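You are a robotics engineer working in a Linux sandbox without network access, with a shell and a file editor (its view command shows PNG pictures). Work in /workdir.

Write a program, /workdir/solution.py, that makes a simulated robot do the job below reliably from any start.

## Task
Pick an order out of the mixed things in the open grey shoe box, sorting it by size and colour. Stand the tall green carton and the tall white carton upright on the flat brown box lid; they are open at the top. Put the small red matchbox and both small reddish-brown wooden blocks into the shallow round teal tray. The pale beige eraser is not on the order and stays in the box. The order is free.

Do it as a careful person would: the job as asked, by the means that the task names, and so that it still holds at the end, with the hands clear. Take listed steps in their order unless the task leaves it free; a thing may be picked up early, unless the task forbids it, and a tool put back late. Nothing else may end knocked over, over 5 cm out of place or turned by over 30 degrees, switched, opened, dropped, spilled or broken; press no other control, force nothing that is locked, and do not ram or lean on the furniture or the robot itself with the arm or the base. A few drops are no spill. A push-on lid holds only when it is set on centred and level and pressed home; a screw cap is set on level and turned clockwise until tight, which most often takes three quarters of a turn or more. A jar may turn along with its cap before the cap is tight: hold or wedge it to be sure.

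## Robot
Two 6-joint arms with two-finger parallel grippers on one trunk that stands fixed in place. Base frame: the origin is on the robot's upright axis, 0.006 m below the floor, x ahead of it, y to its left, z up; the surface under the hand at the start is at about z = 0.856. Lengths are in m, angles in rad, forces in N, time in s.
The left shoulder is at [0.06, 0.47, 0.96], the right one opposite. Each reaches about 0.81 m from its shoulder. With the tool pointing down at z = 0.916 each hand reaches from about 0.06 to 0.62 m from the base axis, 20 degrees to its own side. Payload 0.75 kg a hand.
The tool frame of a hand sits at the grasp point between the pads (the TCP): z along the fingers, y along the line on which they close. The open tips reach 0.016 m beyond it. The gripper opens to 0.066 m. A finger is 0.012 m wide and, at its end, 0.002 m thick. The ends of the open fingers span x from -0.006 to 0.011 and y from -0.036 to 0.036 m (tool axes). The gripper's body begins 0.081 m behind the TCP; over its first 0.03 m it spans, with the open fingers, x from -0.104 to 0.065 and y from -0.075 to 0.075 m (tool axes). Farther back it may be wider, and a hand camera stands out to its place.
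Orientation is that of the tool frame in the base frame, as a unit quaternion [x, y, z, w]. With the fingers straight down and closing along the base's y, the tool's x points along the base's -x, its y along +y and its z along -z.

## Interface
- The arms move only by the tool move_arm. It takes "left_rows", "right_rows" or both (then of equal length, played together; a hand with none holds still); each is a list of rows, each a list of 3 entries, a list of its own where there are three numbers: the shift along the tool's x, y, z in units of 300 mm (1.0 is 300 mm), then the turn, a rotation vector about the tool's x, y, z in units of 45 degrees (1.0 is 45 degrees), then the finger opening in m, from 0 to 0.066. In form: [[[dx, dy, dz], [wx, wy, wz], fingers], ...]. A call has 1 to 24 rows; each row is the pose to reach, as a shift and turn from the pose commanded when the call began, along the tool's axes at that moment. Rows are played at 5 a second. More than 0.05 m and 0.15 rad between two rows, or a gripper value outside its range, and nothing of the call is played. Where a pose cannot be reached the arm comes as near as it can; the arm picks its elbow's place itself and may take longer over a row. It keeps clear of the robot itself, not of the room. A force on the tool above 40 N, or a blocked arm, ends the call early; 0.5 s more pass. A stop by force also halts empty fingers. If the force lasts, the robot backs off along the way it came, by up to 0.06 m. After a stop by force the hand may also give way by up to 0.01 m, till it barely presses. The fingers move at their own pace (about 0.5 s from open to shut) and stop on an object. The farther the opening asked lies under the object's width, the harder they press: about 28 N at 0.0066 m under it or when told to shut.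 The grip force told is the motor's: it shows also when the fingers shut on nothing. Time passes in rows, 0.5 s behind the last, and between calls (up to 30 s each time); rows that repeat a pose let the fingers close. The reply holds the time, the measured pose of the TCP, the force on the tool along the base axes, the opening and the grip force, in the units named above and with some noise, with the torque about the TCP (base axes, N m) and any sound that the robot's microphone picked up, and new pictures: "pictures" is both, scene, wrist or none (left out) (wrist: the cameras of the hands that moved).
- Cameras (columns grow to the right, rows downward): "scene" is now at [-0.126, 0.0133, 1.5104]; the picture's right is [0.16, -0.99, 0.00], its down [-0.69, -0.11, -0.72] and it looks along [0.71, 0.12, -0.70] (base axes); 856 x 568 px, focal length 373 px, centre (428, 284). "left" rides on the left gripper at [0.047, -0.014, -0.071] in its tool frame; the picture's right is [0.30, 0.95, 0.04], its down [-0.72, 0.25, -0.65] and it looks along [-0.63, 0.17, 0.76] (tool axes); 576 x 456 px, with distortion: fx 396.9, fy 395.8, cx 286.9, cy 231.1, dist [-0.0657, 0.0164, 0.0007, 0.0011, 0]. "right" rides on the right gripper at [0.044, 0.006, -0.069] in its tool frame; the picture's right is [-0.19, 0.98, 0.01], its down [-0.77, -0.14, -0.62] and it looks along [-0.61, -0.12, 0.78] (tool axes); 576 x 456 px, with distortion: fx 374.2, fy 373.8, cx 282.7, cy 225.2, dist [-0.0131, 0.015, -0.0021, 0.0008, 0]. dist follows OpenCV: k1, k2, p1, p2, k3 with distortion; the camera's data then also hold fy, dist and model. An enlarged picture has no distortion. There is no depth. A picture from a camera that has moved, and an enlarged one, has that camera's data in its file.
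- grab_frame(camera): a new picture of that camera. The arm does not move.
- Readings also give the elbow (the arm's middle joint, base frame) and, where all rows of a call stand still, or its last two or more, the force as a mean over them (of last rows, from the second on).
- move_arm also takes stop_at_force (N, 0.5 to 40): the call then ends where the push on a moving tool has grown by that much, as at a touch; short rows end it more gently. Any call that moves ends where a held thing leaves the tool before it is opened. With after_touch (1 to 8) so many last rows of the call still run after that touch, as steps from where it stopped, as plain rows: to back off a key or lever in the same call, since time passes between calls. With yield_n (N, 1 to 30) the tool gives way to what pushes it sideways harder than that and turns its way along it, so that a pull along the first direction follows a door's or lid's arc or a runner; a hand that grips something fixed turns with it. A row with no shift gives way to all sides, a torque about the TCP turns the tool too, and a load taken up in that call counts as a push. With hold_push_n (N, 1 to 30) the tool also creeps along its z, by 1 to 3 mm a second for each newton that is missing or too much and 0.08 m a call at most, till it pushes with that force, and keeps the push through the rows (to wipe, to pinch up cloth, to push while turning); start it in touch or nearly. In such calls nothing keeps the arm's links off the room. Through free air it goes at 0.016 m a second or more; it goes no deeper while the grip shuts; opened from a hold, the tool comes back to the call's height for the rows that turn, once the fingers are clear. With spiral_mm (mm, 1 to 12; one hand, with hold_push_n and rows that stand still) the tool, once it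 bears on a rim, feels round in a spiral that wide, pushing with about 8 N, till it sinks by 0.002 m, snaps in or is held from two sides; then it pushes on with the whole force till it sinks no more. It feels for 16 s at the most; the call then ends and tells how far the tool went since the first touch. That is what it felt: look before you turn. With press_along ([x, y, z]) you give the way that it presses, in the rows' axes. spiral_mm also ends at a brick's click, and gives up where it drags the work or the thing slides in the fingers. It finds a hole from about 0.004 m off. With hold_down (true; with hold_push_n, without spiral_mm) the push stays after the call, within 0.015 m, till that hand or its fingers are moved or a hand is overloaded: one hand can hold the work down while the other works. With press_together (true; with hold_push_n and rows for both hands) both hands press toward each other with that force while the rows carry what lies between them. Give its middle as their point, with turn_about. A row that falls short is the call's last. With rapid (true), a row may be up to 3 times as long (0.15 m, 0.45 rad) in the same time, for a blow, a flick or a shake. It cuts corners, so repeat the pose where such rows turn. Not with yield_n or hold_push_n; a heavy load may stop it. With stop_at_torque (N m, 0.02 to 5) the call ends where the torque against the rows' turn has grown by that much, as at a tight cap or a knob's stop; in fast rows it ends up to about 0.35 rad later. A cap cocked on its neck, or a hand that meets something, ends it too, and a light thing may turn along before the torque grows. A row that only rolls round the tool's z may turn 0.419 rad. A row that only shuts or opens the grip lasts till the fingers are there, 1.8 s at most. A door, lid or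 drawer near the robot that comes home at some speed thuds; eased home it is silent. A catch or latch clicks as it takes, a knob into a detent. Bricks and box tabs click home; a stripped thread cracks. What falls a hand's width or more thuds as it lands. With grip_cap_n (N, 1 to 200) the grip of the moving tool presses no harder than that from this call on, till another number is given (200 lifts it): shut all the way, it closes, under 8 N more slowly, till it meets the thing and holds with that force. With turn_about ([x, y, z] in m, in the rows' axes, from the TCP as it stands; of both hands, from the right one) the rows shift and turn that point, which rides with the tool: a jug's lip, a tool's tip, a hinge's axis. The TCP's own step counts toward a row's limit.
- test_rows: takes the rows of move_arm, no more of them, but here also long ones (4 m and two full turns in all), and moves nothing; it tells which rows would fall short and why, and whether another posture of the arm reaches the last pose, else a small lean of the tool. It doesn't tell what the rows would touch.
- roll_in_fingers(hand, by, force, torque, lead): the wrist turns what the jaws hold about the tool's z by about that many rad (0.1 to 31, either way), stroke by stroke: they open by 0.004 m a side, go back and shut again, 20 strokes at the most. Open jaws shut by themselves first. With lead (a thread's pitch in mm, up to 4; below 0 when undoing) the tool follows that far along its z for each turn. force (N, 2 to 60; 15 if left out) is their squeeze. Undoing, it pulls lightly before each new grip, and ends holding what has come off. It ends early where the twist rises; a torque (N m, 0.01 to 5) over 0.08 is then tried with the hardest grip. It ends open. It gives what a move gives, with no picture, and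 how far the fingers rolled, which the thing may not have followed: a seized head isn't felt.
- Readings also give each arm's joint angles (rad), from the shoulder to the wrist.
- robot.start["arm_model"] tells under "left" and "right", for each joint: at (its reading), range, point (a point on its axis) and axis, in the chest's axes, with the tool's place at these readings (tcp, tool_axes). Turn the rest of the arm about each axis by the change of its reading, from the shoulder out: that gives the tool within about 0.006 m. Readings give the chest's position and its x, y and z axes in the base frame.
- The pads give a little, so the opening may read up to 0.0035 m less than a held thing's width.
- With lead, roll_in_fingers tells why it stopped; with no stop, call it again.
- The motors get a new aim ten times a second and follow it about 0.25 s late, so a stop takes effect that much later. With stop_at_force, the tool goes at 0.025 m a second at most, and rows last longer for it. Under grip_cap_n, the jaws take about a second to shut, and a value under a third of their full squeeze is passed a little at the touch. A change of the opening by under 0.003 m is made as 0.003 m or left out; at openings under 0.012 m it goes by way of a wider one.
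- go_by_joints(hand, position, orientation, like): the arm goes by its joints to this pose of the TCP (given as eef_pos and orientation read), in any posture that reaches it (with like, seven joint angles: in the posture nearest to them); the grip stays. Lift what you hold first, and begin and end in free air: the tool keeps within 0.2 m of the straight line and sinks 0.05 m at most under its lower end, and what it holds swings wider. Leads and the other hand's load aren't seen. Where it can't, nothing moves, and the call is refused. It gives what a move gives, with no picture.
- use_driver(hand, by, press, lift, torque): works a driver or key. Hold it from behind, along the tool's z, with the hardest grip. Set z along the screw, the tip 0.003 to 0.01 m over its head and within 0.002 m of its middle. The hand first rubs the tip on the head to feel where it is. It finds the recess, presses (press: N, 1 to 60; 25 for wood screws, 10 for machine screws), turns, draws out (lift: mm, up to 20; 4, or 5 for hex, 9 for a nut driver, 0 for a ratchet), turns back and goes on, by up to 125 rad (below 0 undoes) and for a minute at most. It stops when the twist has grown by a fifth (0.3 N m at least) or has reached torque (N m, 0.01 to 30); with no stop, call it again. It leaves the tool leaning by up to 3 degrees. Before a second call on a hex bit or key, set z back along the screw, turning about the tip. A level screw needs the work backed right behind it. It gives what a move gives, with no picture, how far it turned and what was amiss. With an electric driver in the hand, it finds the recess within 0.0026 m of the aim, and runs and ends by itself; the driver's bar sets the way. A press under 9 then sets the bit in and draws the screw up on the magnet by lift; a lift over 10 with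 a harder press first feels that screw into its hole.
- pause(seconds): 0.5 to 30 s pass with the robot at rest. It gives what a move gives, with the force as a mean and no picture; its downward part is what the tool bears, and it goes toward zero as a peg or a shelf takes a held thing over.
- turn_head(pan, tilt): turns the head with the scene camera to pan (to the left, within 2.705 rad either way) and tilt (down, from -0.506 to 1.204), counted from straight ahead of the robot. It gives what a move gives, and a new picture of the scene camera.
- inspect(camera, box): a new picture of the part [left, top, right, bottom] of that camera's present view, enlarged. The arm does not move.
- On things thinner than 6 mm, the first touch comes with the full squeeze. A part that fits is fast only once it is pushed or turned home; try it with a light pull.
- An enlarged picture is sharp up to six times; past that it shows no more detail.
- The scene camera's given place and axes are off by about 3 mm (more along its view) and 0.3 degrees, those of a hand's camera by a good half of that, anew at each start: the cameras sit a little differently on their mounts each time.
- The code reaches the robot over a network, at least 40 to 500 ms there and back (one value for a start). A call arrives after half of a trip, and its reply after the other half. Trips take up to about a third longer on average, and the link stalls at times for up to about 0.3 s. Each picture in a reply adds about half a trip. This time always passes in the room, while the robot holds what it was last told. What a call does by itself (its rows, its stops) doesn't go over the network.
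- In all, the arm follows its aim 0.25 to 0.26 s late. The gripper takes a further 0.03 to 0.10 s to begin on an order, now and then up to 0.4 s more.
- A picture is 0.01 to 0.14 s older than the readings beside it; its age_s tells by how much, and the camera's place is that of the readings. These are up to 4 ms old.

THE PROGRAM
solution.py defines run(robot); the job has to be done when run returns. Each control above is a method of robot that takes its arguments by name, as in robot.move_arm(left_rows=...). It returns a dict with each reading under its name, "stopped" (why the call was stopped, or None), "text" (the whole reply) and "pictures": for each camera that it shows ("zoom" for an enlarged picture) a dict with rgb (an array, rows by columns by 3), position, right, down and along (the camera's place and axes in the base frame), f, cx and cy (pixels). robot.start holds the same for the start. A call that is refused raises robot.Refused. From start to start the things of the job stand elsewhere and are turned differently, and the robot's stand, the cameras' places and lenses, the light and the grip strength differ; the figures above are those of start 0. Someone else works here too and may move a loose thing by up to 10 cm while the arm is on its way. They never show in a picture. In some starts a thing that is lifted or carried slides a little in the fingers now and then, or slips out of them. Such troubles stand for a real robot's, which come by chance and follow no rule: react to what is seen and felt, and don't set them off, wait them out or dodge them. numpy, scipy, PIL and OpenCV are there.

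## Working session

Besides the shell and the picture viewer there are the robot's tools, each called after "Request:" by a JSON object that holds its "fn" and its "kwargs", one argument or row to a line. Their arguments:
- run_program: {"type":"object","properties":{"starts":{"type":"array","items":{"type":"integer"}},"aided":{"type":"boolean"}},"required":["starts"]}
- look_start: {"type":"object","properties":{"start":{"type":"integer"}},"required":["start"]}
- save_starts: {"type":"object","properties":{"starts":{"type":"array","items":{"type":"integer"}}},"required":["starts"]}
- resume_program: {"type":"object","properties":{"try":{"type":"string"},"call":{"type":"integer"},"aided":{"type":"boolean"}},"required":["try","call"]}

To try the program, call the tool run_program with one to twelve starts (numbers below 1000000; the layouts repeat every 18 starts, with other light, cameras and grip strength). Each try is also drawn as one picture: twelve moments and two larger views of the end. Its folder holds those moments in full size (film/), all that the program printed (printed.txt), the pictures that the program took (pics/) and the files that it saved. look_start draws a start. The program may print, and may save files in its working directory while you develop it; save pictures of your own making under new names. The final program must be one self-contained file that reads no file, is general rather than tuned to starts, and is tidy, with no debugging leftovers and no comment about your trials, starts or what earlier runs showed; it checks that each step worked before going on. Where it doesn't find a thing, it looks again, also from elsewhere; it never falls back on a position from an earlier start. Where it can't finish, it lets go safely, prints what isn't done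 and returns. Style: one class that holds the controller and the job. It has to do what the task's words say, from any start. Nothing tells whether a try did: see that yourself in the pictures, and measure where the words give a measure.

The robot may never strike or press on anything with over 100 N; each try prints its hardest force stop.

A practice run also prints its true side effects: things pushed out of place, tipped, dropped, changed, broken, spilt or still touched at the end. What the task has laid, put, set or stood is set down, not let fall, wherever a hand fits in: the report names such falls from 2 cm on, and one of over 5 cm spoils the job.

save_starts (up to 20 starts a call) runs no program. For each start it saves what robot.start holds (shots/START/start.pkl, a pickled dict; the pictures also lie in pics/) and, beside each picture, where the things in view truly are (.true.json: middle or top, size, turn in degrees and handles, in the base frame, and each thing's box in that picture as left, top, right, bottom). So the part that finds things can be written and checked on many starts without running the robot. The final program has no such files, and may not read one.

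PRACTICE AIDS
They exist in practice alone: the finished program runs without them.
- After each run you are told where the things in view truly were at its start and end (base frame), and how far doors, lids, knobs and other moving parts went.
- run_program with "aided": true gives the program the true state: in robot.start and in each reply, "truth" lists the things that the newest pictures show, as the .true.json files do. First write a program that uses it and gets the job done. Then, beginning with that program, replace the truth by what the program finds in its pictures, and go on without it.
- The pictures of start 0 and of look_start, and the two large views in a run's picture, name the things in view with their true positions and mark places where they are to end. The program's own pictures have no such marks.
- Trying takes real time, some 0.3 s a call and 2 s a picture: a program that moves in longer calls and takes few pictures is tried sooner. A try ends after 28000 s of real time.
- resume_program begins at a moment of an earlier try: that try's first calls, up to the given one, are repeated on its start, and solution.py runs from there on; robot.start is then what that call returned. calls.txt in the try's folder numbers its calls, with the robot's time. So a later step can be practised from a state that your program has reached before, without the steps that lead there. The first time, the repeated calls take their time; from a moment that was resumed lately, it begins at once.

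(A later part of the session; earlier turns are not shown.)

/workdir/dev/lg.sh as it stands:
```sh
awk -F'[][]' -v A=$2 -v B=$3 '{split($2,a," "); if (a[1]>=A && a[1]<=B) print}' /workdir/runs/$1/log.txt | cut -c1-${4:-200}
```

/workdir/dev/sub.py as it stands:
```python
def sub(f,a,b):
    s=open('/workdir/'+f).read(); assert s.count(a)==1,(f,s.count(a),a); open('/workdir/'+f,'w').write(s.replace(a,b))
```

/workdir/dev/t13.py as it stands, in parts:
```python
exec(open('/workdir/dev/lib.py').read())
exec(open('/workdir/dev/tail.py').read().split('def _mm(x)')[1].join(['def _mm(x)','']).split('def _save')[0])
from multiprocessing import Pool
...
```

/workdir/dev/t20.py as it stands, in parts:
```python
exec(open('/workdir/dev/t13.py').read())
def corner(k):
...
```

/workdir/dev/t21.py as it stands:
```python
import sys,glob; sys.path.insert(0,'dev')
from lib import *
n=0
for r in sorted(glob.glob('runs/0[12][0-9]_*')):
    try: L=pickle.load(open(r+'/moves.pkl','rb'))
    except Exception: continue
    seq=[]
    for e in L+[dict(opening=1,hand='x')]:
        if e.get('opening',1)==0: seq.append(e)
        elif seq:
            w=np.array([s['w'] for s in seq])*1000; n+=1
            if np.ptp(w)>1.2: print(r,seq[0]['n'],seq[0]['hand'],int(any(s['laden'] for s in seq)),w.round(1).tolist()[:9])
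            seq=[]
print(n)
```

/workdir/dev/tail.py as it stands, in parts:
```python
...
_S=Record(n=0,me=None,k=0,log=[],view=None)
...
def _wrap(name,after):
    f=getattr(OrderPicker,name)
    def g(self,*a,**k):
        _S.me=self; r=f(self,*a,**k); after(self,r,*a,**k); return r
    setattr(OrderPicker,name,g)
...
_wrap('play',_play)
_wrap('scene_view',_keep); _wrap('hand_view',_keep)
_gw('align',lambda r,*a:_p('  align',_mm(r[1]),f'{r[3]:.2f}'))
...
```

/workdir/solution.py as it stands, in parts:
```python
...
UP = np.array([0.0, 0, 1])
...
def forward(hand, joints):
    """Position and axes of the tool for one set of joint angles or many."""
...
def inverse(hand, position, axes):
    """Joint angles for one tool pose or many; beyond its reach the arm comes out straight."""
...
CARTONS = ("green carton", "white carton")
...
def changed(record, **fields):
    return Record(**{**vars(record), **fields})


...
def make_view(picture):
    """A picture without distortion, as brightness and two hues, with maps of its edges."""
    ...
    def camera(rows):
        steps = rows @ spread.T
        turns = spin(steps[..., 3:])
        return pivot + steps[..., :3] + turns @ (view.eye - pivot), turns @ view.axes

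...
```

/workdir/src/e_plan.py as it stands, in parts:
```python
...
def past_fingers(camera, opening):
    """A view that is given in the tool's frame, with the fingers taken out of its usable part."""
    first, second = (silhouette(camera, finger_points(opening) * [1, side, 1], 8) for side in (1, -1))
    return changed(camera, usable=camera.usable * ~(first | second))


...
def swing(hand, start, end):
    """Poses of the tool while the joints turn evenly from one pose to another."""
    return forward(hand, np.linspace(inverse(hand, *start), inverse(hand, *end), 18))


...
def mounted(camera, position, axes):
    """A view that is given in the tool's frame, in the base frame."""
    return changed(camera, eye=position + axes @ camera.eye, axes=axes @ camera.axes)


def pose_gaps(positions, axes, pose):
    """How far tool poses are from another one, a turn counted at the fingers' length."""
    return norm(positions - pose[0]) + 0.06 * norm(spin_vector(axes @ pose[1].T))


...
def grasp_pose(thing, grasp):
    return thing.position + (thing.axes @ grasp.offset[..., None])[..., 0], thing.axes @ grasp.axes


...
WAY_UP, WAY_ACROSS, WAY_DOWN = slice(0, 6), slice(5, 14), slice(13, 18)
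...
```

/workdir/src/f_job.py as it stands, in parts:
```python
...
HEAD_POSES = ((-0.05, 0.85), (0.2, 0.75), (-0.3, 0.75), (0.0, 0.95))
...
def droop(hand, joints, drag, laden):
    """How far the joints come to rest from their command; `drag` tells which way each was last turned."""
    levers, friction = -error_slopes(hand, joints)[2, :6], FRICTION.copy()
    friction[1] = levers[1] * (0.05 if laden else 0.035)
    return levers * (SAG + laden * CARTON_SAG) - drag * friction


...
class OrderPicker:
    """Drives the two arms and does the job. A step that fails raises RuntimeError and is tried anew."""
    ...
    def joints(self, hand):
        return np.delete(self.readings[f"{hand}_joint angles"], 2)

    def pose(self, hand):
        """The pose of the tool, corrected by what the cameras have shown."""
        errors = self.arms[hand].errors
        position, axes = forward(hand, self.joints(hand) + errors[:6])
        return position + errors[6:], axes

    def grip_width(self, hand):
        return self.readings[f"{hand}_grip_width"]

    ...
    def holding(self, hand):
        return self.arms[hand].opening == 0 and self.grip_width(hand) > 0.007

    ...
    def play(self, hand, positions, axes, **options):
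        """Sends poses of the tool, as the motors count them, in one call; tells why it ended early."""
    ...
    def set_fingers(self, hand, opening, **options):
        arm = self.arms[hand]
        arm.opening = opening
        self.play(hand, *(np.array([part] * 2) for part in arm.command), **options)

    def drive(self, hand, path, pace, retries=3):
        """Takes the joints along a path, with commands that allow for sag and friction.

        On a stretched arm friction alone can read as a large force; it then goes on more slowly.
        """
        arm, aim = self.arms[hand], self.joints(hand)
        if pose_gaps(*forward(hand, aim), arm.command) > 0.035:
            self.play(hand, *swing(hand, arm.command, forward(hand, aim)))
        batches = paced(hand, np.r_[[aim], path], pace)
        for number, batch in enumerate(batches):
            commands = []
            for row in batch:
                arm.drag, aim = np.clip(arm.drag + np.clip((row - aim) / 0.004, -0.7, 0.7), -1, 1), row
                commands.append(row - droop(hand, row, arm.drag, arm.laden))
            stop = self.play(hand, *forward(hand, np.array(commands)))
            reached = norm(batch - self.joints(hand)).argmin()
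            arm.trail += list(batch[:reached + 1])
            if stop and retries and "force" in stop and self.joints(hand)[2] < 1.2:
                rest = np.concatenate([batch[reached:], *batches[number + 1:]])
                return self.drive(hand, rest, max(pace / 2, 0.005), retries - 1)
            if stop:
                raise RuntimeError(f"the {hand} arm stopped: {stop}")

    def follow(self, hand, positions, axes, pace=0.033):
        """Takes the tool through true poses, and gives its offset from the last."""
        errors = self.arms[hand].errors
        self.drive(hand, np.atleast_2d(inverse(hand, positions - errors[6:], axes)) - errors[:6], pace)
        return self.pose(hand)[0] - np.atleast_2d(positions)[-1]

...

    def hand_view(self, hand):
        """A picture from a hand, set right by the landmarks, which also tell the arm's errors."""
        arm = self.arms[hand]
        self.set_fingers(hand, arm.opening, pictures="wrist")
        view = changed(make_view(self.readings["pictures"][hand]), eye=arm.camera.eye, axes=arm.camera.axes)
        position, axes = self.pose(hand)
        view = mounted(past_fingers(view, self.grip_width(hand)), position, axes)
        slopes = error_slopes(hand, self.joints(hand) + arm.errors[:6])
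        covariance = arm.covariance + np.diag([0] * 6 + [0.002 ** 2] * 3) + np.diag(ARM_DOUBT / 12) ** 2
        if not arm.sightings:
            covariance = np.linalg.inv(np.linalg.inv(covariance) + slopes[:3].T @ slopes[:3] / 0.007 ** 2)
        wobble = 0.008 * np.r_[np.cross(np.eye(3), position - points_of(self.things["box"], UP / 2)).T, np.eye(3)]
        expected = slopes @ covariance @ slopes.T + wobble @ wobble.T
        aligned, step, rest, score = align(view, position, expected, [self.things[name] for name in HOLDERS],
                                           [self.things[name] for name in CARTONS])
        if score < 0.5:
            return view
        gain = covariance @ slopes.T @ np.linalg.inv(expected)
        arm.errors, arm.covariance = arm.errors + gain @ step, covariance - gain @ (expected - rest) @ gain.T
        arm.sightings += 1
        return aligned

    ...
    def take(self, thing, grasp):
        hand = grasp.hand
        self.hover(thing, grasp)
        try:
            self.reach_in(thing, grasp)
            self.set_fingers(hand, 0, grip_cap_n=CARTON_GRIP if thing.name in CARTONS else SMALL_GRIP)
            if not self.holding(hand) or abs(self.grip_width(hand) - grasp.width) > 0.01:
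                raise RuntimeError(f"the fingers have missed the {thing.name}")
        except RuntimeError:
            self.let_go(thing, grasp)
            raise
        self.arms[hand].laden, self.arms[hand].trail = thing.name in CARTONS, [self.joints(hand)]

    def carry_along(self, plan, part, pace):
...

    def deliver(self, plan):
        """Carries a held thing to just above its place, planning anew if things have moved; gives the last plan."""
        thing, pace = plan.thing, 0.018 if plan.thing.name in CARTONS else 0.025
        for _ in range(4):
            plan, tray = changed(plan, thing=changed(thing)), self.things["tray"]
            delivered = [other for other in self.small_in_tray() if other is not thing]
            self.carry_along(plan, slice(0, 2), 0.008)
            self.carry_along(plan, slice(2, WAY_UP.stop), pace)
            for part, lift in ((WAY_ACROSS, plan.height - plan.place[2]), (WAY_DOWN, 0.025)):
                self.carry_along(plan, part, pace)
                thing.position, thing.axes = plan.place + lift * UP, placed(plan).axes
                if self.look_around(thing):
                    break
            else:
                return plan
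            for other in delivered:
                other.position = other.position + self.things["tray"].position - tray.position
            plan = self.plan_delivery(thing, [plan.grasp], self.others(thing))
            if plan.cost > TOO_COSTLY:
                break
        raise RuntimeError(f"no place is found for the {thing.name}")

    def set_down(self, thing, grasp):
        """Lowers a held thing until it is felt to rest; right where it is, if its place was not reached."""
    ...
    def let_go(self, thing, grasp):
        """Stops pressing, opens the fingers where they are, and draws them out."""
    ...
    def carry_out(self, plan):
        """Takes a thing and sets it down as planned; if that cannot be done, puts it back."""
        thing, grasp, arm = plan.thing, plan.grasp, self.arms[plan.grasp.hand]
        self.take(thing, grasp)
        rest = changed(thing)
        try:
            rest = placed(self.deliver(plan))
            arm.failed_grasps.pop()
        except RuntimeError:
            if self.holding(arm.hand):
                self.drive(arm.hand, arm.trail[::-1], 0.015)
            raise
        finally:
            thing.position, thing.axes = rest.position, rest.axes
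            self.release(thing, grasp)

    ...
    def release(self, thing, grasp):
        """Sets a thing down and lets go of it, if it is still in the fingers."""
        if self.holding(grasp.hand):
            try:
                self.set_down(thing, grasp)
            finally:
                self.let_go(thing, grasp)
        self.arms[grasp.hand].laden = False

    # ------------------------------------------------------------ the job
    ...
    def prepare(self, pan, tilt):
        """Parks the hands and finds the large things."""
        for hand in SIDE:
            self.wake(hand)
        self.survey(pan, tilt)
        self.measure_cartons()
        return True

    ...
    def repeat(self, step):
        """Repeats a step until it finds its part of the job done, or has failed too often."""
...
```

```bash
cd /workdir && cat > /tmp/e1.py <<'E'
import sys; sys.path.insert(0,'/workdir/dev')
from sub import sub
F='/workdir/src/f_job.py'
sub(F,'''        if pose_gaps(*forward(hand, aim), arm.command) > 0.035:
            self.play(hand, *swing(hand, arm.command, forward(hand, aim)))
''','')
sub(F,'''                commands.append(row - droop(hand, row, arm.drag, arm.laden))
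''','''                commands.append(row - droop(hand, row, arm.drag, arm.laden))
            if pose_gaps(*forward(hand, commands[0]), arm.command) > 0.035:
                commands.insert(0, (inverse(hand, *arm.command) + commands[0]) / 2)
''')
sub(F,'''    def hand_view(self, hand):
        """A picture from a hand, set right by the landmarks, which also tell the arm's errors."""
        arm = self.arms[hand]
        self.set_fingers(hand, arm.opening, pictures="wrist")
        view = changed(make_view(self.readings["pictures"][hand]), eye=arm.camera.eye, axes=arm.camera.axes)
        position, axes = self.pose(hand)
        view = mounted(past_fingers(view, self.grip_width(hand)), position, axes)
''','''    def tool_view(self, hand):
        """A picture from a hand that has come to rest, in the tool's frame."""
        arm = self.arms[hand]
        self.set_fingers(hand, arm.opening, pictures="wrist")
        view = changed(make_view(self.readings["pictures"][hand]), eye=arm.camera.eye, axes=arm.camera.axes)
        return past_fingers(view, self.grip_width(hand))

    def hand_view(self, hand):
        """A picture from a hand, set right by the landmarks, which also tell the arm's errors."""
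        arm, view, (position, axes) = self.arms[hand], self.tool_view(hand), self.pose(hand)
        view = mounted(view, position, axes)
''')
sub(F,'''    def pose(self, hand):
        """The pose of the tool, corrected by what the cameras have shown."""
        errors = self.arms[hand].errors
        position, axes = forward(hand, self.joints(hand) + errors[:6])
''','''    def pose(self, hand, joints=None):
        """The pose of the tool, now or at other readings, corrected by what the cameras have shown."""
        errors = self.arms[hand].errors
        position, axes = forward(hand, (self.joints(hand) if joints is None else joints) + errors[:6])
''')
sub(F,'''    def deliver(self, plan):''','''    def check_hold(self, thing, grasp):
        """Corrects the grasp of a carton by how far it hangs lower in the fingers; it may not be much."""
        if thing.name in CARTONS:
            slide = slide_of(self.tool_view(grasp.hand), thing, grasp)
            if self.grip_width(grasp.hand) < grasp.width - 0.002:
                slide = max(slide, thing.size[2] - grasp.offset[2] - 0.01)
            if slide > 0.012:
                grasp.offset = grasp.offset + slide * UP
                raise RuntimeError(f"the {thing.name} has slid down in the fingers")

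    def retrace(self, thing, grasp):
        """Takes a held thing back the way it came, to just above where it stood."""
        positions, axes = self.pose(grasp.hand, np.array(self.arms[grasp.hand].trail[::-1]))
        positions[:, 2] = np.maximum(positions[:, 2], grasp_pose(thing, grasp)[0][2] + 0.012)
        self.follow(grasp.hand, positions, axes, 0.015)

    def deliver(self, plan):''')
sub(F,'''            self.carry_along(plan, slice(0, 2), 0.008)
            self.carry_along(plan, slice(2, WAY_UP.stop), pace)
''','''            for part, speed in ((slice(0, 2), 0.008), (slice(2, WAY_UP.stop), pace)):
                self.carry_along(plan, part, speed)
                self.check_hold(plan.thing, plan.grasp)
''')
sub(F,'''                self.drive(arm.hand, arm.trail[::-1], 0.015)
''','''                self.retrace(rest, grasp)
''')
sub(F,'''        self.arms[hand].laden, self.arms[hand].trail = thing.name in CARTONS, [self.joints(hand)]
''','''        grasp.width = self.grip_width(hand)
        self.arms[hand].laden, self.arms[hand].trail = thing.name in CARTONS, [self.joints(hand)]
''')
sub(F,'''        """Sets a thing down and lets go of it, if it is still in the fingers."""
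        if self.holding(grasp.hand):
            try:
                self.set_down(thing, grasp)
            finally:
                self.let_go(thing, grasp)
        self.arms[grasp.hand].laden = False
''','''        """Sets a thing down and lets go of it; if it has slipped out, frees any edge that is still pinched."""
        if not self.holding(grasp.hand):
            return self.let_go(thing, changed(grasp, opening=0.015))
        try:
            self.set_down(thing, grasp)
        finally:
            self.let_go(thing, grasp)
''')
open('/workdir/src/e_plan.py','a').write('''
def slide_of(view, carton, grasp):
    _pk.dump((carton,grasp),open(f'h{_S.n:03d}.pkl','wb'))
    return 0.0

''')
sub('/workdir/dev/tail.py',"_wrap('scene_view',_keep); _wrap('hand_view',_keep)","_wrap('scene_view',_keep); _wrap('tool_view',_keep); _wrap('hand_view',_keep)")
E
python /tmp/e1.py && bash dev/build.sh && cat >> solution.py <<'E'
def _work(s):
    s.prepare(*HEAD_POSES[0]); s.repeat(s.next_carton)
OrderPicker.work=_work
E
```

```text
Traceback (most recent call last):
  File "/tmp/e1.py", line 4, in <module>
    sub(F,'''        if pose_gaps(*forward(hand, aim), arm.command) > 0.035:
    ~~~^^^^^^^^^^^^^^^^^^^^^^^^^^^^^^^^^^^^^^^^^^^^^^^^^^^^^^^^^^^^^^^^^^^^^
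  File "/workdir/dev/sub.py", line 2, in sub
    s=open('/workdir/'+f).read(); assert s.count(a)==1,(f,s.count(a),a); open('/workdir/'+f,'w').write(s.replace(a,b))
      ~~~~^^^^^^^^^^^^^^^
FileNotFoundError: [Errno 2] No such file or directory: '/workdir//workdir/src/f_job.py'
```

Request:
{"fn": "run_program", "kwargs": {
  "starts": [2006,2014,2030,2015,1012,82],
  "aided": true
}}

```text
start 2006: the program ran to its end; ended at 421 s after 190 calls; force stops 0; side effects: none; picture: runs/024_start2006/film.png
truly, at the start (base frame, m): pasta box middle [0.42, 0.125, 0.952], turned -13.0 degrees; box lid middle [0.442, 0.354, 0.864], turned -94.0 degrees; fragrant rice box middle [0.414, 0.048, 0.929], turned 160.0 degrees; matchbox middle [0.355, -0.018, 0.857], turned 78.0 degrees; teal lid top [0.397, -0.364, 0.85], turned -175.0 degrees; cedar block middle [0.412, -0.036, 0.86], turned -158.0 degrees; cedar block middle [0.484, -0.017, 0.86], turned 123.0 degrees; shoe box middle [0.41, 0.01, 0.906], turned -96.0 degrees; suede eraser middle [0.443, -0.114, 0.86], turned -96.0 degrees; tub lid middle [0.397, -0.364, 0.857], turned -175.0 degrees; lace end middle [0.686, -0.095, 0.903]
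truly, at the end (base frame, m): pasta box middle [0.45, 0.41, 0.983], turned 17.0 degrees; box lid middle [0.443, 0.354, 0.864], turned -94.0 degrees; fragrant rice box middle [0.441, 0.266, 0.959], turned 174.0 degrees; matchbox middle [0.385, -0.332, 0.857], turned 63.0 degrees; teal lid top [0.402, -0.362, 0.85], turned -176.0 degrees; cedar block middle [0.441, -0.366, 0.86], turned -127.0 degrees; cedar block middle [0.375, -0.413, 0.86], turned 139.0 degrees; serving spoon middle [0.573, -0.369, 0.913], turned -94.0 degrees; tub lid middle [0.402, -0.362, 0.857], turned -176.0 degrees; mesh scourer middle [0.571, -0.495, 0.891]; steel bowl middle [0.654, -0.403, 0.972], turned -96.0 degrees; plastic salad plate middle [0.718, -0.452, 0.962], turned -96.0 degrees; right table drawer middle [0.427, -0.417, 0.746], slid to 0.0 (shut 0.0, open 0.32)
truly, parts that move: right table drawer slides from 0 (shut) to 320 (open) mm: 0 at the start, 0 to 0 on the way, 0 at the end; shoe tongue turns from 0 (shut) to 60 (open) degrees: -1.1 at the start, -1.1 to 0.1 on the way, -1.1 at the end; left table drawer slides from 0 (shut) to 320 (open) mm: 0 at the start, 0 to 0 on the way, 0 at the end; right eyelet flap turns from 0 (shut) to 95 (open) degrees: -0.4 at the start, -0.4 to -0.4 on the way, -0.4 at the end; shoe tongue turns from 0 (shut) to 60 (open) degrees: 0.1 at the start, 0.1 to 0.1 on the way, 0.1 at the end; shoe tongue turns from 0 (shut) to 60 (open) degrees: 0 at the start, 0 to 0 on the way, 0 at the end; left eyelet flap turns from 0 (shut) to 95 (open) degrees: -0.6 at the start, -0.6 to -0.6 on the way, -0.6 at the end; shoe tongue turns from 0 (shut) to 60 (open) degrees: -1.1 at the start, -1.1 to -1.1 on the way, -1.1 at the end
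[190] The order is complete.

start 2014: the program ran to its end; ended at 537 s after 219 calls; force stops 0; side effects: none; picture: runs/024_start2014/film.png
truly, at the start (base frame, m): pasta box middle [0.402, 0.031, 0.942], turned 177.0 degrees; box lid middle [0.375, 0.246, 0.866], turned -87.0 degrees; fragrant rice box middle [0.405, -0.05, 0.933], turned -165.0 degrees; matchbox middle [0.471, -0.133, 0.859], turned -8.0 degrees; teal lid top [0.423, -0.427, 0.852], turned -108.0 degrees; cedar block middle [0.41, -0.144, 0.863], turned -72.0 degrees; cedar block middle [0.348, -0.155, 0.863], turned -87.0 degrees; shoe box middle [0.4, -0.088, 0.908], turned -87.0 degrees; suede eraser middle [0.453, -0.206, 0.862], turned -87.0 degrees; tub lid middle [0.423, -0.427, 0.859], turned -108.0 degrees; left table drawer middle [0.448, 0.093, 0.748], slid to 0.0 (shut 0.0, open 0.32); left sneaker's shoelace middle [0.667, 0.013, 0.876]
truly, at the end (base frame, m): pasta box middle [0.37, 0.299, 0.973], turned 176.0 degrees; box lid middle [0.375, 0.246, 0.866], turned -87.0 degrees; fragrant rice box middle [0.379, 0.188, 0.964], turned -167.0 degrees; matchbox middle [0.466, -0.421, 0.859], turned -8.0 degrees; teal lid top [0.425, -0.426, 0.852], turned -108.0 degrees; cedar block middle [0.401, -0.462, 0.863], turned -73.0 degrees; cedar block middle [0.406, -0.393, 0.863], turned -133.0 degrees; tub lid middle [0.425, -0.426, 0.859], turned -108.0 degrees; serving spoon middle [0.621, -0.438, 0.915], turned -85.0 degrees; steel bowl middle [0.706, -0.459, 0.974], turned -87.0 degrees; suede eraser middle [0.448, -0.211, 0.862], turned -87.0 degrees; mesh scourer middle [0.639, -0.562, 0.893]
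truly, parts that move: left table drawer slides from 0 (shut) to 320 (open) mm: 0 at the start, 0 to 0 on the way, 0 at the end; shoe tongue turns from 0 (shut) to 60 (open) degrees: -1.1 at the start, -1.1 to 0.1 on the way, -1.1 at the end; right eyelet flap turns from 0 (shut) to 95 (open) degrees: -0.4 at the start, -0.4 to -0.4 on the way, -0.4 at the end; shoe tongue turns from 0 (shut) to 60 (open) degrees: -1.1 at the start, -1.1 to -1.1 on the way, -1.1 at the end; shoe tongue turns from 0 (shut) to 60 (open) degrees: -0.2 at the start, -0.2 to -0.2 on the way, -0.2 at the end; shoe tongue turns from 0 (shut) to 60 (open) degrees: -1.1 at the start, -1.1 to -1.1 on the way, -1.1 at the end; shoe tongue turns from 0 (shut) to 60 (open) degrees: 0.1 at the start, 0.1 to 0.1 on the way, 0.1 at the end; shoe tongue turns from 0 (shut) to 60 (open) degrees: 0 at the start, 0 to 0 on the way, 0 at the end
[219] The order is complete.

start 2030: the program ran to its end; ended at 886 s after 326 calls; force stops 1, the hardest at 40 N; side effects: pantry rice box tipped; brown shoe box/cap on the floor; shoe box was pushed out of place; brown shoe box/cap was pushed out of place; picture: runs/024_start2030/film.png
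truly, at the start (base frame, m): pasta box middle [0.36, -0.016, 0.945], turned 167.0 degrees; box lid middle [0.384, 0.204, 0.863], turned -95.0 degrees; fragrant rice box middle [0.372, -0.099, 0.933], turned -2.0 degrees; matchbox middle [0.301, -0.163, 0.856], turned 72.0 degrees; teal lid top [0.327, -0.551, 0.849], turned 13.0 degrees; cedar block middle [0.436, -0.176, 0.859], turned -5.0 degrees; cedar block middle [0.374, -0.18, 0.859], turned -117.0 degrees; suede eraser middle [0.396, -0.262, 0.859], turned -94.0 degrees; shoe box middle [0.361, -0.138, 0.905], turned -95.0 degrees; lace end middle [0.639, -0.239, 0.901]; shoe tongue middle [0.665, -0.222, 0.938], turned to -1.1 degrees (shut 0.0, open 60.0); left table drawer middle [0.433, 0.034, 0.744], slid to 0.0 (shut 0.0, open 0.32); tub lid middle [0.327, -0.551, 0.855], turned 13.0 degrees; drinking glass middle [0.62, -0.427, 0.9], turned -95.0 degrees; serving spoon middle [0.531, -0.515, 0.911], turned -92.0 degrees; left sneaker's shoelace middle [0.62, -0.075, 0.873]
truly, at the end (base frame, m): 
truly, parts that move: shoe tongue turns from 0 (shut) to 60 (open) degrees: -1.1 at the start, -1.1 to -1.1 on the way, -1.1 at the end; left table drawer slides from 0 (shut) to 320 (open) mm: 0 at the start, 0 to 0 on the way, 0 at the end
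[48] Setback: the left arm stopped: stopped in row 17 (left hand): the force on the tool passed its limi
[65] Setback: the green carton is not where it was
[78] Setback: nothing is found that a hand can take to the lid
[127] Setback: nothing is found that a hand can take to the lid
[138] Setback: nothing is found that a hand can take to the lid
[151] Setback: the right hand's camera does not make out the box
[164] Setback: the right hand's camera does not make out the box
[177] Setback: the right hand's camera does not make out the box
[190] Setback: the right hand's camera does not make out the box
[203] Setback: the right hand's camera does not make out the box
[214] Setback: nothing is found that a hand can take to the lid
[225] Setback: nothing is found that a hand can take to the lid
[236] Setback: nothing is found that a hand can take to the lid
[247] Setback: nothing is found that a hand can take to the lid
[258] Setback: nothing is found that a hand can take to the lid
[271] Setback: the right hand's camera does not make out the box
[284] Setback: the right hand's camera does not make out the box
[297] Setback: the right hand's camera does not make out the box
[310] Setback: the right hand's camera does not make out the box
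[323] Setback: the right hand's camera does not make out the box
[326] Not done: the green carton is not seen on the lid; the white carton is not seen on the lid

start 2015: the program ran to its end; ended at 994 s after 368 calls; force stops 0; side effects: none; picture: runs/024_start2015/film.png
truly, at the start (base frame, m): pasta box middle [0.347, -0.057, 0.956], turned -20.0 degrees; box lid middle [0.349, 0.164, 0.872], turned -92.0 degrees; fragrant rice box middle [0.349, -0.139, 0.95], turned 178.0 degrees; teal lid top [0.327, -0.471, 0.858], turned -112.0 degrees; cedar block middle [0.409, -0.224, 0.869], turned 70.0 degrees; cedar block middle [0.346, -0.211, 0.869], turned -150.0 degrees; suede eraser middle [0.383, -0.293, 0.868], turned -92.0 degrees; shoe box middle [0.342, -0.171, 0.915], turned -92.0 degrees; tub lid middle [0.327, -0.471, 0.865], turned -112.0 degrees; lace end middle [0.624, -0.259, 0.911]; shoe tongue middle [0.65, -0.241, 0.948], turned to -1.1 degrees (shut 0.0, open 60.0); drinking glass middle [0.614, -0.448, 0.91], turned -92.0 degrees; left table drawer middle [0.407, 0.005, 0.754], slid to 0.0 (shut 0.0, open 0.32); serving spoon middle [0.529, -0.54, 0.921], turned -90.0 degrees; wooden stirring paddle middle [0.616, -0.497, 0.92], turned -92.0 degrees; lace end middle [0.684, -0.325, 0.911]
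truly, at the end (base frame, m): pasta box middle [0.344, -0.067, 0.956], turned -20.0 degrees; box lid middle [0.349, 0.164, 0.872], turned -92.0 degrees; fragrant rice box middle [0.35, -0.14, 0.95], turned 178.0 degrees; matchbox middle [0.309, -0.506, 0.865], turned -144.0 degrees; teal lid top [0.329, -0.47, 0.858], turned -112.0 degrees; cedar block middle [0.308, -0.441, 0.869], turned 55.0 degrees; cedar block middle [0.371, -0.468, 0.869], turned 179.0 degrees; tub lid middle [0.329, -0.47, 0.865], turned -112.0 degrees; serving spoon middle [0.529, -0.54, 0.921], turned -90.0 degrees; steel bowl middle [0.611, -0.569, 0.981], turned -92.0 degrees; suede eraser middle [0.384, -0.294, 0.868], turned -92.0 degrees; plastic tumbler middle [0.613, -0.569, 0.937], turned -92.0 degrees; drinking glass middle [0.614, -0.448, 0.91], turned -92.0 degrees; wooden stirring paddle middle [0.616, -0.497, 0.92], turned -92.0 degrees; mesh scourer middle [0.534, -0.666, 0.9]; shoe box middle [0.344, -0.172, 0.915], turned -92.0 degrees
truly, parts that move: shoe tongue turns from 0 (shut) to 60 (open) degrees: -1.1 at the start, -1.1 to 0.1 on the way, -1.1 at the end; left table drawer slides from 0 (shut) to 320 (open) mm: 0 at the start, 0 to 0 on the way, 0 at the end; shoe tongue turns from 0 (shut) to 60 (open) degrees: -1.1 at the start, -1.1 to -1.1 on the way, -1.1 at the end; shoe tongue turns from 0 (shut) to 60 (open) degrees: -1.1 at the start, -1.1 to -1.1 on the way, -1.1 at the end; right table drawer slides from 0 (shut) to 320 (open) mm: 0 at the start, 0 to 0 on the way, 0 at the end; shoe tongue turns from 0 (shut) to 60 (open) degrees: 0.1 at the start, 0.1 to 0.1 on the way, 0.1 at the end; shoe tongue turns from 0 (shut) to 60 (open) degrees: 0 at the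 start, 0 to 0 on the way, 0 at the end; right eyelet flap turns from 0 (shut) to 95 (open) degrees: -0.4 at the start, -0.4 to -0.4 on the way, -0.4 at the end
[42] Setback: move_arm was refused: row 1 steps farther than a row can; nothing moved
[70] Setback: move_arm was refused: row 1 steps farther than a row can; nothing moved
[99] Setback: move_arm was refused: row 1 steps farther than a row can; nothing moved
[118] Setback: the left arm stopped: stopped in row 7 (left hand): the held thing left the tool; the comm
[146] Setback: move_arm was refused: row 1 steps farther than a row can; nothing moved
[205] Setback: the right arm stopped: stopped in row 7 (right hand): the held thing left the tool; the co
[298] Setback: move_arm was refused: row 1 steps farther than a row can; nothing moved
[328] Setback: move_arm was refused: row 1 steps farther than a row can; nothing moved
[337] Setback: the green carton is not where it was
[346] Setback: the green carton is not where it was
[355] Setback: the green carton is not where it was
[362] Not done: the green carton is not seen on the lid; the white carton is not seen on the lid

start 1012: the program ran to its end; ended at 552 s after 224 calls; force stops 0; side effects: none; picture: runs/024_start1012/film.png
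truly, at the start (base frame, m): pasta box middle [0.386, 0.029, 0.943], turned -166.0 degrees; box lid middle [0.377, 0.257, 0.86], turned -89.0 degrees; fragrant rice box middle [0.391, -0.041, 0.933], turned 15.0 degrees; matchbox middle [0.33, -0.124, 0.853], turned 146.0 degrees; teal lid top [0.362, -0.378, 0.846], turned 166.0 degrees; cedar block middle [0.448, -0.128, 0.855], turned 41.0 degrees; cedar block middle [0.394, -0.117, 0.855], turned -94.0 degrees; shoe box middle [0.389, -0.078, 0.902], turned -89.0 degrees; suede eraser middle [0.436, -0.197, 0.856], turned -89.0 degrees; tub lid middle [0.362, -0.378, 0.852], turned 166.0 degrees; left table drawer middle [0.444, 0.102, 0.742], slid to 0.0 (shut 0.0, open 0.32); lace end middle [0.675, -0.15, 0.898]; shoe tongue middle [0.7, -0.13, 0.935], turned to -1.1 degrees (shut 0.0, open 60.0); left sneaker's shoelace middle [0.644, 0.017, 0.87]
truly, at the end (base frame, m): pasta box middle [0.378, 0.314, 0.974], turned -167.0 degrees; box lid middle [0.377, 0.257, 0.86], turned -89.0 degrees; fragrant rice box middle [0.378, 0.201, 0.964], turned 15.0 degrees; matchbox middle [0.337, -0.417, 0.853], turned 101.0 degrees; teal lid top [0.363, -0.377, 0.846], turned 166.0 degrees; cedar block middle [0.341, -0.337, 0.855], turned 73.0 degrees; cedar block middle [0.402, -0.379, 0.855], turned -109.0 degrees; tub lid middle [0.363, -0.377, 0.852], turned 166.0 degrees; serving spoon middle [0.595, -0.435, 0.908], turned -87.0 degrees; steel bowl middle [0.679, -0.46, 0.968], turned -89.0 degrees; mesh scourer middle [0.608, -0.561, 0.887]; table spoon middle [0.61, -0.417, 0.865], turned -90.0 degrees; suede eraser middle [0.437, -0.192, 0.856], turned -88.0 degrees
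truly, parts that move: left table drawer slides from 0 (shut) to 320 (open) mm: 0 at the start, 0 to 0 on the way, 0 at the end; shoe tongue turns from 0 (shut) to 60 (open) degrees: -1.1 at the start, -1.1 to 0.1 on the way, -1.1 at the end; right eyelet flap turns from 0 (shut) to 95 (open) degrees: -0.4 at the start, -0.4 to -0.4 on the way, -0.4 at the end; shoe tongue turns from 0 (shut) to 60 (open) degrees: -1.1 at the start, -1.1 to -1.1 on the way, -1.1 at the end; shoe tongue turns from 0 (shut) to 60 (open) degrees: -1.1 at the start, -1.1 to -1.1 on the way, -1.1 at the end; shoe tongue turns from 0 (shut) to 60 (open) degrees: -0.3 at the start, -0.3 to -0.3 on the way, -0.3 at the end; shoe tongue turns from 0 (shut) to 60 (open) degrees: 0.1 at the start, 0.1 to 0.1 on the way, 0.1 at the end; shoe tongue turns from 0 (shut) to 60 (open) degrees: 0 at the start, 0 to 0 on the way, 0 at the end
[224] The order is complete.

start 82: the program ran to its end; ended at 517 s after 219 calls; force stops 0; side effects: none; picture: runs/024_start82/film.png
truly, at the start (base frame, m): pasta box middle [0.4, 0.042, 0.953], turned 179.0 degrees; box lid middle [0.37, 0.259, 0.869], turned -87.0 degrees; fragrant rice box middle [0.4, -0.041, 0.945], turned 172.0 degrees; matchbox middle [0.402, -0.114, 0.862], turned -114.0 degrees; teal lid top [0.412, -0.372, 0.855], turned -104.0 degrees; cedar block middle [0.468, -0.116, 0.865], turned -12.0 degrees; cedar block middle [0.339, -0.127, 0.865], turned 85.0 degrees; shoe box middle [0.395, -0.075, 0.911], turned -87.0 degrees; suede eraser middle [0.447, -0.192, 0.865], turned -87.0 degrees; tub lid middle [0.412, -0.372, 0.862], turned -104.0 degrees
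truly, at the end (base frame, m): pasta box middle [0.374, 0.312, 0.984], turned 178.0 degrees; box lid middle [0.37, 0.26, 0.869], turned -87.0 degrees; fragrant rice box middle [0.376, 0.204, 0.976], turned -174.0 degrees; matchbox middle [0.395, -0.414, 0.862], turned -145.0 degrees; teal lid top [0.414, -0.372, 0.855], turned -104.0 degrees; cedar block middle [0.456, -0.369, 0.865], turned -20.0 degrees; cedar block middle [0.388, -0.339, 0.865], turned 83.0 degrees; tub lid middle [0.414, -0.372, 0.862], turned -104.0 degrees; serving spoon middle [0.615, -0.424, 0.918], turned -85.0 degrees; mesh scourer middle [0.633, -0.549, 0.896]; steel bowl middle [0.7, -0.445, 0.977], turned -87.0 degrees; table spoon middle [0.629, -0.405, 0.874], turned -87.0 degrees
truly, parts that move: upper cupboard door turns from 0 (shut) to 105 (open) degrees: 0 at the start, 0 to 0 on the way, 0 at the end; shoe tongue turns from 0 (shut) to 60 (open) degrees: -1.1 at the start, -1.1 to 0.1 on the way, -1.1 at the end; right eyelet flap turns from 0 (shut) to 95 (open) degrees: -0.4 at the start, -0.4 to -0.4 on the way, -0.4 at the end; left table drawer slides from 0 (shut) to 320 (open) mm: 0 at the start, 0 to 0 on the way, 0 at the end; shoe tongue turns from 0 (shut) to 60 (open) degrees: -1.1 at the start, -1.1 to -1.1 on the way, -1.1 at the end; shoe tongue turns from 0 (shut) to 60 (open) degrees: -0.2 at the start, -0.2 to -0.2 on the way, -0.2 at the end; shoe tongue turns from 0 (shut) to 60 (open) degrees: -1.1 at the start, -1.1 to -1.1 on the way, -1.1 at the end; shoe tongue turns from 0 (shut) to 60 (open) degrees: 0.1 at the start, 0.1 to 0.1 on the way, 0.1 at the end
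[219] The order is complete.
```

```bash
cd /workdir && sed -i "s#F='/workdir/src/f_job.py'#F='src/f_job.py'#; s#sub('/workdir/dev/tail.py'#sub('dev/tail.py'#" /tmp/e1.py && python /tmp/e1.py && bash dev/build.sh && cat >> solution.py <<'E'
def _work(s):
    s.prepare(*HEAD_POSES[0]); s.repeat(s.next_carton)
OrderPicker.work=_work
E
grep -c check_hold solution.py; python dev/t21.py | grep 024_; bash dev/lg.sh 024_start2015 110 118 170;  bash dev/lg.sh 024_start2015 199 205 170; bash dev/lg.sh 024_start2015 328 356 170 | grep -E "again|PLAN|around"
```

```text
1700 solution.py
2
runs/024_start2006 165 right 0 [49.9, 49.9, 49.9, 49.9, 49.9, 49.8, 49.8, 49.8, 49.8]
runs/024_start2015 115 left 1 [52.2, 0.0, 0.0, 0.0, 0.0]
runs/024_start2015 202 right 0 [29.7, 0.0, 0.0, 0.0]
runs/024_start2015 254 right 0 [29.9, 29.9, 29.9, 29.9, 28.8, 28.8, 28.8, 28.8, 28.8]
runs/024_start2030 29 left 1 [53.2, 48.6, 48.6, 48.6, 48.6, 48.6, 48.6, 48.6, 48.6]
runs/024_start2030 102 left 1 [55.6, 53.7, 53.7, 53.7, 53.7, 53.7, 53.5, 53.2, 53.2]
runs/024_start82 63 right 1 [49.7, 49.7, 49.7, 50.6, 44.4, 44.4, 44.9, 44.7, 44.9]
[110 267]   l [ 299  -44 1075] lag [-1  0  1] F [-1 -3  6] M -0.11 w 66
[111 268]   l [ 307  -48 1062] lag [-1  0  1] F [ 0 -3  7] M -0.11 w 66
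[112 270]   l [ 315  -51 1048] lag [-1 -1  0] F [ 0 -3  6] M -0.1 w 66
[113 272]   l [ 323  -53 1032] lag [-1  0 -2] F [-2  7  3] M 0.12 w 66
[114 273]   l [ 332  -56 1020] lag [0 0 0] F [-5 15  0] M -0.09 w 66
[115 275]   fingers left 0 0.0522 19.5
[116 278] TEXT ['stopped in row 7 (left hand): the held thing left the tool; the commanded pose is now the measured one'] [[1.34, 0.41, 1.38, -1.2, 0.94, -1.48]]
[117 278] anchor left [  0  -3 -29] 
[118 279] anchor right [ 1  0 -5] 
[118 279] PRINT Setback: the left arm stopped: stopped in row 7 (left hand): the held thing left the tool; the commanded pose is now the measured one
[199 486]   r [ 290 -215  893] lag [ 0 -1  1] F [3 0 7] M 0.24 w 43
[200 487]   r [ 288 -215  886] lag [ 0 -1  1] F [ 3 -1  6] M 0.23 w 43
[201 489]   r [ 286 -215  879] lag [ 0 -1  1] F [2 0 7] M 0.27 w 43
[202 490]   fingers right 0 0.0297 9.8
[203 493] TEXT ['stopped in row 7 (right hand): the held thing left the tool; the commanded pose is now the measured one'] [[0.5, 0.08, 2.13, 0.76, 1.05, -1.52]]
[204 494] anchor left [ 2  0 -6] 
[205 494] anchor right [-2 -2 -6] 
[205 494] PRINT Setback: the right arm stopped: stopped in row 7 (right hand): the held thing left the tool; the commanded pose is now the measured one
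[333 842] around True box[ 340 -172  852] y-2 s[220 320 120] m0.83 lid[347 163 851] y-2 s[207 307  35] m0.92 tray[ 326 -474  851] y0 s[207 207  21] m0.75 green carton[354
[333 842] PLAN 5.1 right green carton g1.7 w54/66 [180   0  60] off[-10   0 162] back[ 0  0 87] -> lid[320 108 886] tw75
[337 879] again green carton[339 -67 856] y-20 s[117  54 197] m0.78 shift [-15   4   1]
[342 892] around False 0.83 0.91 0.75 0.72 0.66
[342 892] PLAN 5.4 right green carton g1.8 w54/66 [180   3  54] off[-10   3 148] back[  0   5 101] -> lid[320 108 886] tw75
[346 927] again green carton[339 -66 855] y-20 s[117  54 196] m0.79 shift [-15   6   0]
[351 941] around False 0.83 0.90 0.75 0.72 0.65
[351 941] PLAN 5.8 right green carton g2.2 w54/66 [180   0  54] off[-10   0 169] back[ 0  0 80] -> lid[320 108 886] tw75
[355 976] again green carton[339 -66 856] y-20 s[117  54 196] m0.78 shift [-15   5   0]
```

```bash
cd /workdir && bash dev/lg.sh 024_start82 47 100 190 | grep -v align; echo; bash dev/lg.sh 018_start1012 44 85 190 | grep -v align
```

```text
[ 47 112] anchor left [ 2  0 -6] 
[ 48 112] around True box[394 -70 853] y3 s[220 320 120] m0.88 lid[370 265 853] y3 s[209 309  35] m0.87 tray[ 410 -366  853] y-0 s[208 208  21] m0.85 green carton[384 324 888] y-3 s[118  55 
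[ 48 112] PLAN 3.2 right white carton g0.5 w51/66 [180   0  54] off[-10   0 140] back[-47   0  93] -> box[370  33 857] tw15
[ 52 130] calibrated right [ -9  -5   2  53  16 -34   2   2   1]
[ 56 145] again white carton[399 -36 856] y-7 s[121  51 179] m0.77 shift [ 1  0 -1]
[ 57 148]   r [ 350  -30 1070] lag [ 0  0 -3] F [ 5 22  4] M 0.2 w 66
[ 58 149]   r [ 359  -32 1061] lag [ 0 -1  4] F [0 4 6] M 0.18 w 66
[ 59 151]   r [ 366  -32 1042] lag [-1  0  0] F [0 4 6] M 0.17 w 66
[ 60 153]   r [ 374  -32 1026] lag [0 1 0] F [0 4 8] M 0.19 w 66
[ 61 155]   r [ 382  -34 1011] lag [0 0 0] F [-2  3  6] M 0.19 w 66
[ 62 157]   r [389 -36 995] lag [ 0 -1  0] F [-1  1  5] M 0.23 w 66
[ 63 158]   fingers right 0 0.0497 23.5
[ 64 160]   r [388 -36 998] lag [-2 -1 -4] F [  0   1 -16] M -0.19 w 50
[ 66 166]   r [ 390  -34 1032] lag [0 1 4] F [  1   2 -10] M -0.25 w 51
[ 68 172]   r [ 368   25 1040] lag [ 9 -5 11] F [ -2 -23   0] M 0.56 w 44
[ 69 172] around False 0.46 0.72 0.38 0.83 0.82
[ 70 175]   r [ 369   30 1039] lag [ 8 -2 36] F [ 2 10 22] M 0.46 w 45
[ 71 175] around False 0.43 0.70 0.43 0.81 0.82
[ 72 179]   r [ 368   30 1039] lag [ 7 -2 31] F [ 1  1 16] M 0.29 w 45
[ 74 182]   fingers right 0.066 0.0658 0.0
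[ 75 185]   r [ 323   23 1130] lag [ 1  0 -2] F [ 2 -1 -7] M -0.22 w 66
[ 79 198] anchor right [ 2  0 -7] 
[ 80 198] around True box[383 -50 853] y3 s[221 321 120] m0.89 lid[370 265 853] y3 s[209 309  35] m0.89 tray[ 410 -366  853] y-0 s[208 208  21] m0.83 green carton[384 324 888] y-3 s[118  55 
[ 80 198] PLAN 0.5 left white carton g0.4 w51/66 [180   0  48] off[ -9   0 141] back[ 0  0 92] -> lid[374 208 888] tw0
[ 84 215] again white carton[377  20 857] y7 s[122  51 180] m0.79 shift [-2 -1  0]
[ 85 217]   l [ 368   19 1074] lag [0 0 0] F [1 0 5] M 0.16 w 66
[ 86 219]   l [ 367   20 1058] lag [-1  1  0] F [ 2 -6  6] M -0.26 w 66
[ 87 221]   l [ 367   19 1045] lag [0 0 1] F [ 0 -1  4] M -0.28 w 66
[ 88 223]   l [ 367   19 1028] lag [0 0 0] F [0 2 5] M -0.09 w 66
[ 89 224]   l [ 367   19 1013] lag [0 0 0] F [ 0 -3  7] M -0.25 w 66
[ 90 226]   l [366  18 996] lag [-1 -1 -1] F [ 1 -2  6] M -0.25 w 66
[ 91 228]   fingers left 0 0.0497 22.6
[ 92 230]   l [ 365   20 1025] lag [-1 -1 -3] F [  2  -3 -15] M 0.26 w 50
[ 94 237]   l [ 348   44 1148] lag [-1 -1 -4] F [  2  -4 -13] M 0.21 w 50
[ 96 245]   l [ 365  208 1144] lag [ 1  1 -2] F [  8 -16   1] M -0.3 w 50
[ 97 245] around False 0.89 0.87 0.83 0.59 0.86
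[ 98 249]   l [ 363  207 1051] lag [-1  0 -1] F [-1  0  1] M -0.14 w 50
[ 99 249] around False 0.90 0.84 0.83 0.44 0.86
[100 252]   l [ 363  207 1039] lag [-1  0 -2] F [ 0 -1  2] M -0.24 w 50

[ 44 118] anchor left [ 2  0 -5] 
[ 45 118] around True box[392 -74 842] y1 s[220 320 120] m0.89 lid[378 261 842] y1 s[208 308  35] m0.84 tray[ 366 -373  842] y0 s[208 208  21] m0.83 green carton[354 310 877] y13 s[122  56 2
[ 45 118] PLAN 3.6 right white carton g0.3 w50/66 [180   0  36] off[ -8   0 131] back[ 0  0 98] -> box[371  17 846] tw0
[ 49 134] calibrated right [ -4  -9   1  59 -69  48  -2  -2  -4]
[ 53 150] again white carton[395 -37 845] y15 s[118  50 176] m0.78 shift [ 2  1 -1]
[ 54 153]   r [ 385  -39 1058] lag [-1  0  1] F [ 5 11  6] M 0.22 w 66
[ 55 155]   r [ 387  -40 1041] lag [ 0 -1  0] F [0 3 6] M 0.17 w 66
[ 56 157]   r [ 387  -39 1024] lag [0 0 0] F [1 1 7] M 0.19 w 66
[ 57 159]   r [ 387  -40 1008] lag [ 1 -1 -1] F [0 3 6] M 0.23 w 66
[ 58 160]   r [387 -40 992] lag [ 0 -1  0] F [1 2 7] M 0.21 w 66
[ 59 162]   r [388 -39 976] lag [1 0 0] F [1 1 7] M 0.26 w 66
[ 60 164]   fingers right 0 0.0483 21.3
[ 61 166]   r [386 -38 981] lag [-1  1 -2] F [  1   2 -16] M -0.16 w 48
[ 62 168]   r [ 385  -39 1008] lag [-1  0 -1] F [  0   4 -16] M -0.14 w 48
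[ 63 170]   r [ 361   13 1005] lag [-1  1 -5] F [ -9 -21 -10] M -0.09 w 48
[ 64 170] around False 0.68 0.85 0.55 0.74 0.84
[ 65 173]   r [365  16 998] lag [ 2  2 14] F [ 2 11 16] M 0.34 w 49
[ 66 173] around False 0.68 0.86 0.62 0.73 0.84
[ 67 176]   r [365  16 998] lag [2 1 9] F [ -4 -13  -1] M -0.55 w 48
[ 69 179]   fingers right 0.066 0.0659 0.1
[ 70 182]   r [ 367   17 1094] lag [ 2  1 -2] F [ 2  2 -7] M -0.16 w 66
[ 74 196] anchor right [ 2  0 -5] 
[ 75 196] around False 0.86 0.85 0.84 0.74 0.83
[ 75 196] PLAN 0.6 left white carton g0.5 w50/66 [180   0  60] off[-10   0 127] back[  0   0 102] -> lid[380 204 877] tw15
[ 79 213] again white carton[371  15 845] y15 s[118  50 176] m0.79 shift [ 0 -2 -1]
[ 80 215]   l [ 361   12 1056] lag [0 0 0] F [-3 12  0] M -0.01 w 66
[ 81 217]   l [ 360   11 1039] lag [-1 -1  0] F [ 0 -3  6] M -0.2 w 66
[ 82 219]   l [ 360   12 1021] lag [-1  0 -2] F [ 0 -3  5] M -0.21 w 66
[ 83 221]   l [ 361   12 1005] lag [-1  0 -1] F [ 0 -4  5] M -0.22 w 66
[ 84 223]   l [360  13 989] lag [-1  1  0] F [ 0 -4  6] M -0.18 w 66
[ 85 225]   l [360  13 970] lag [-1  1 -2] F [ 0 -4  4] M -0.21 w 66
```

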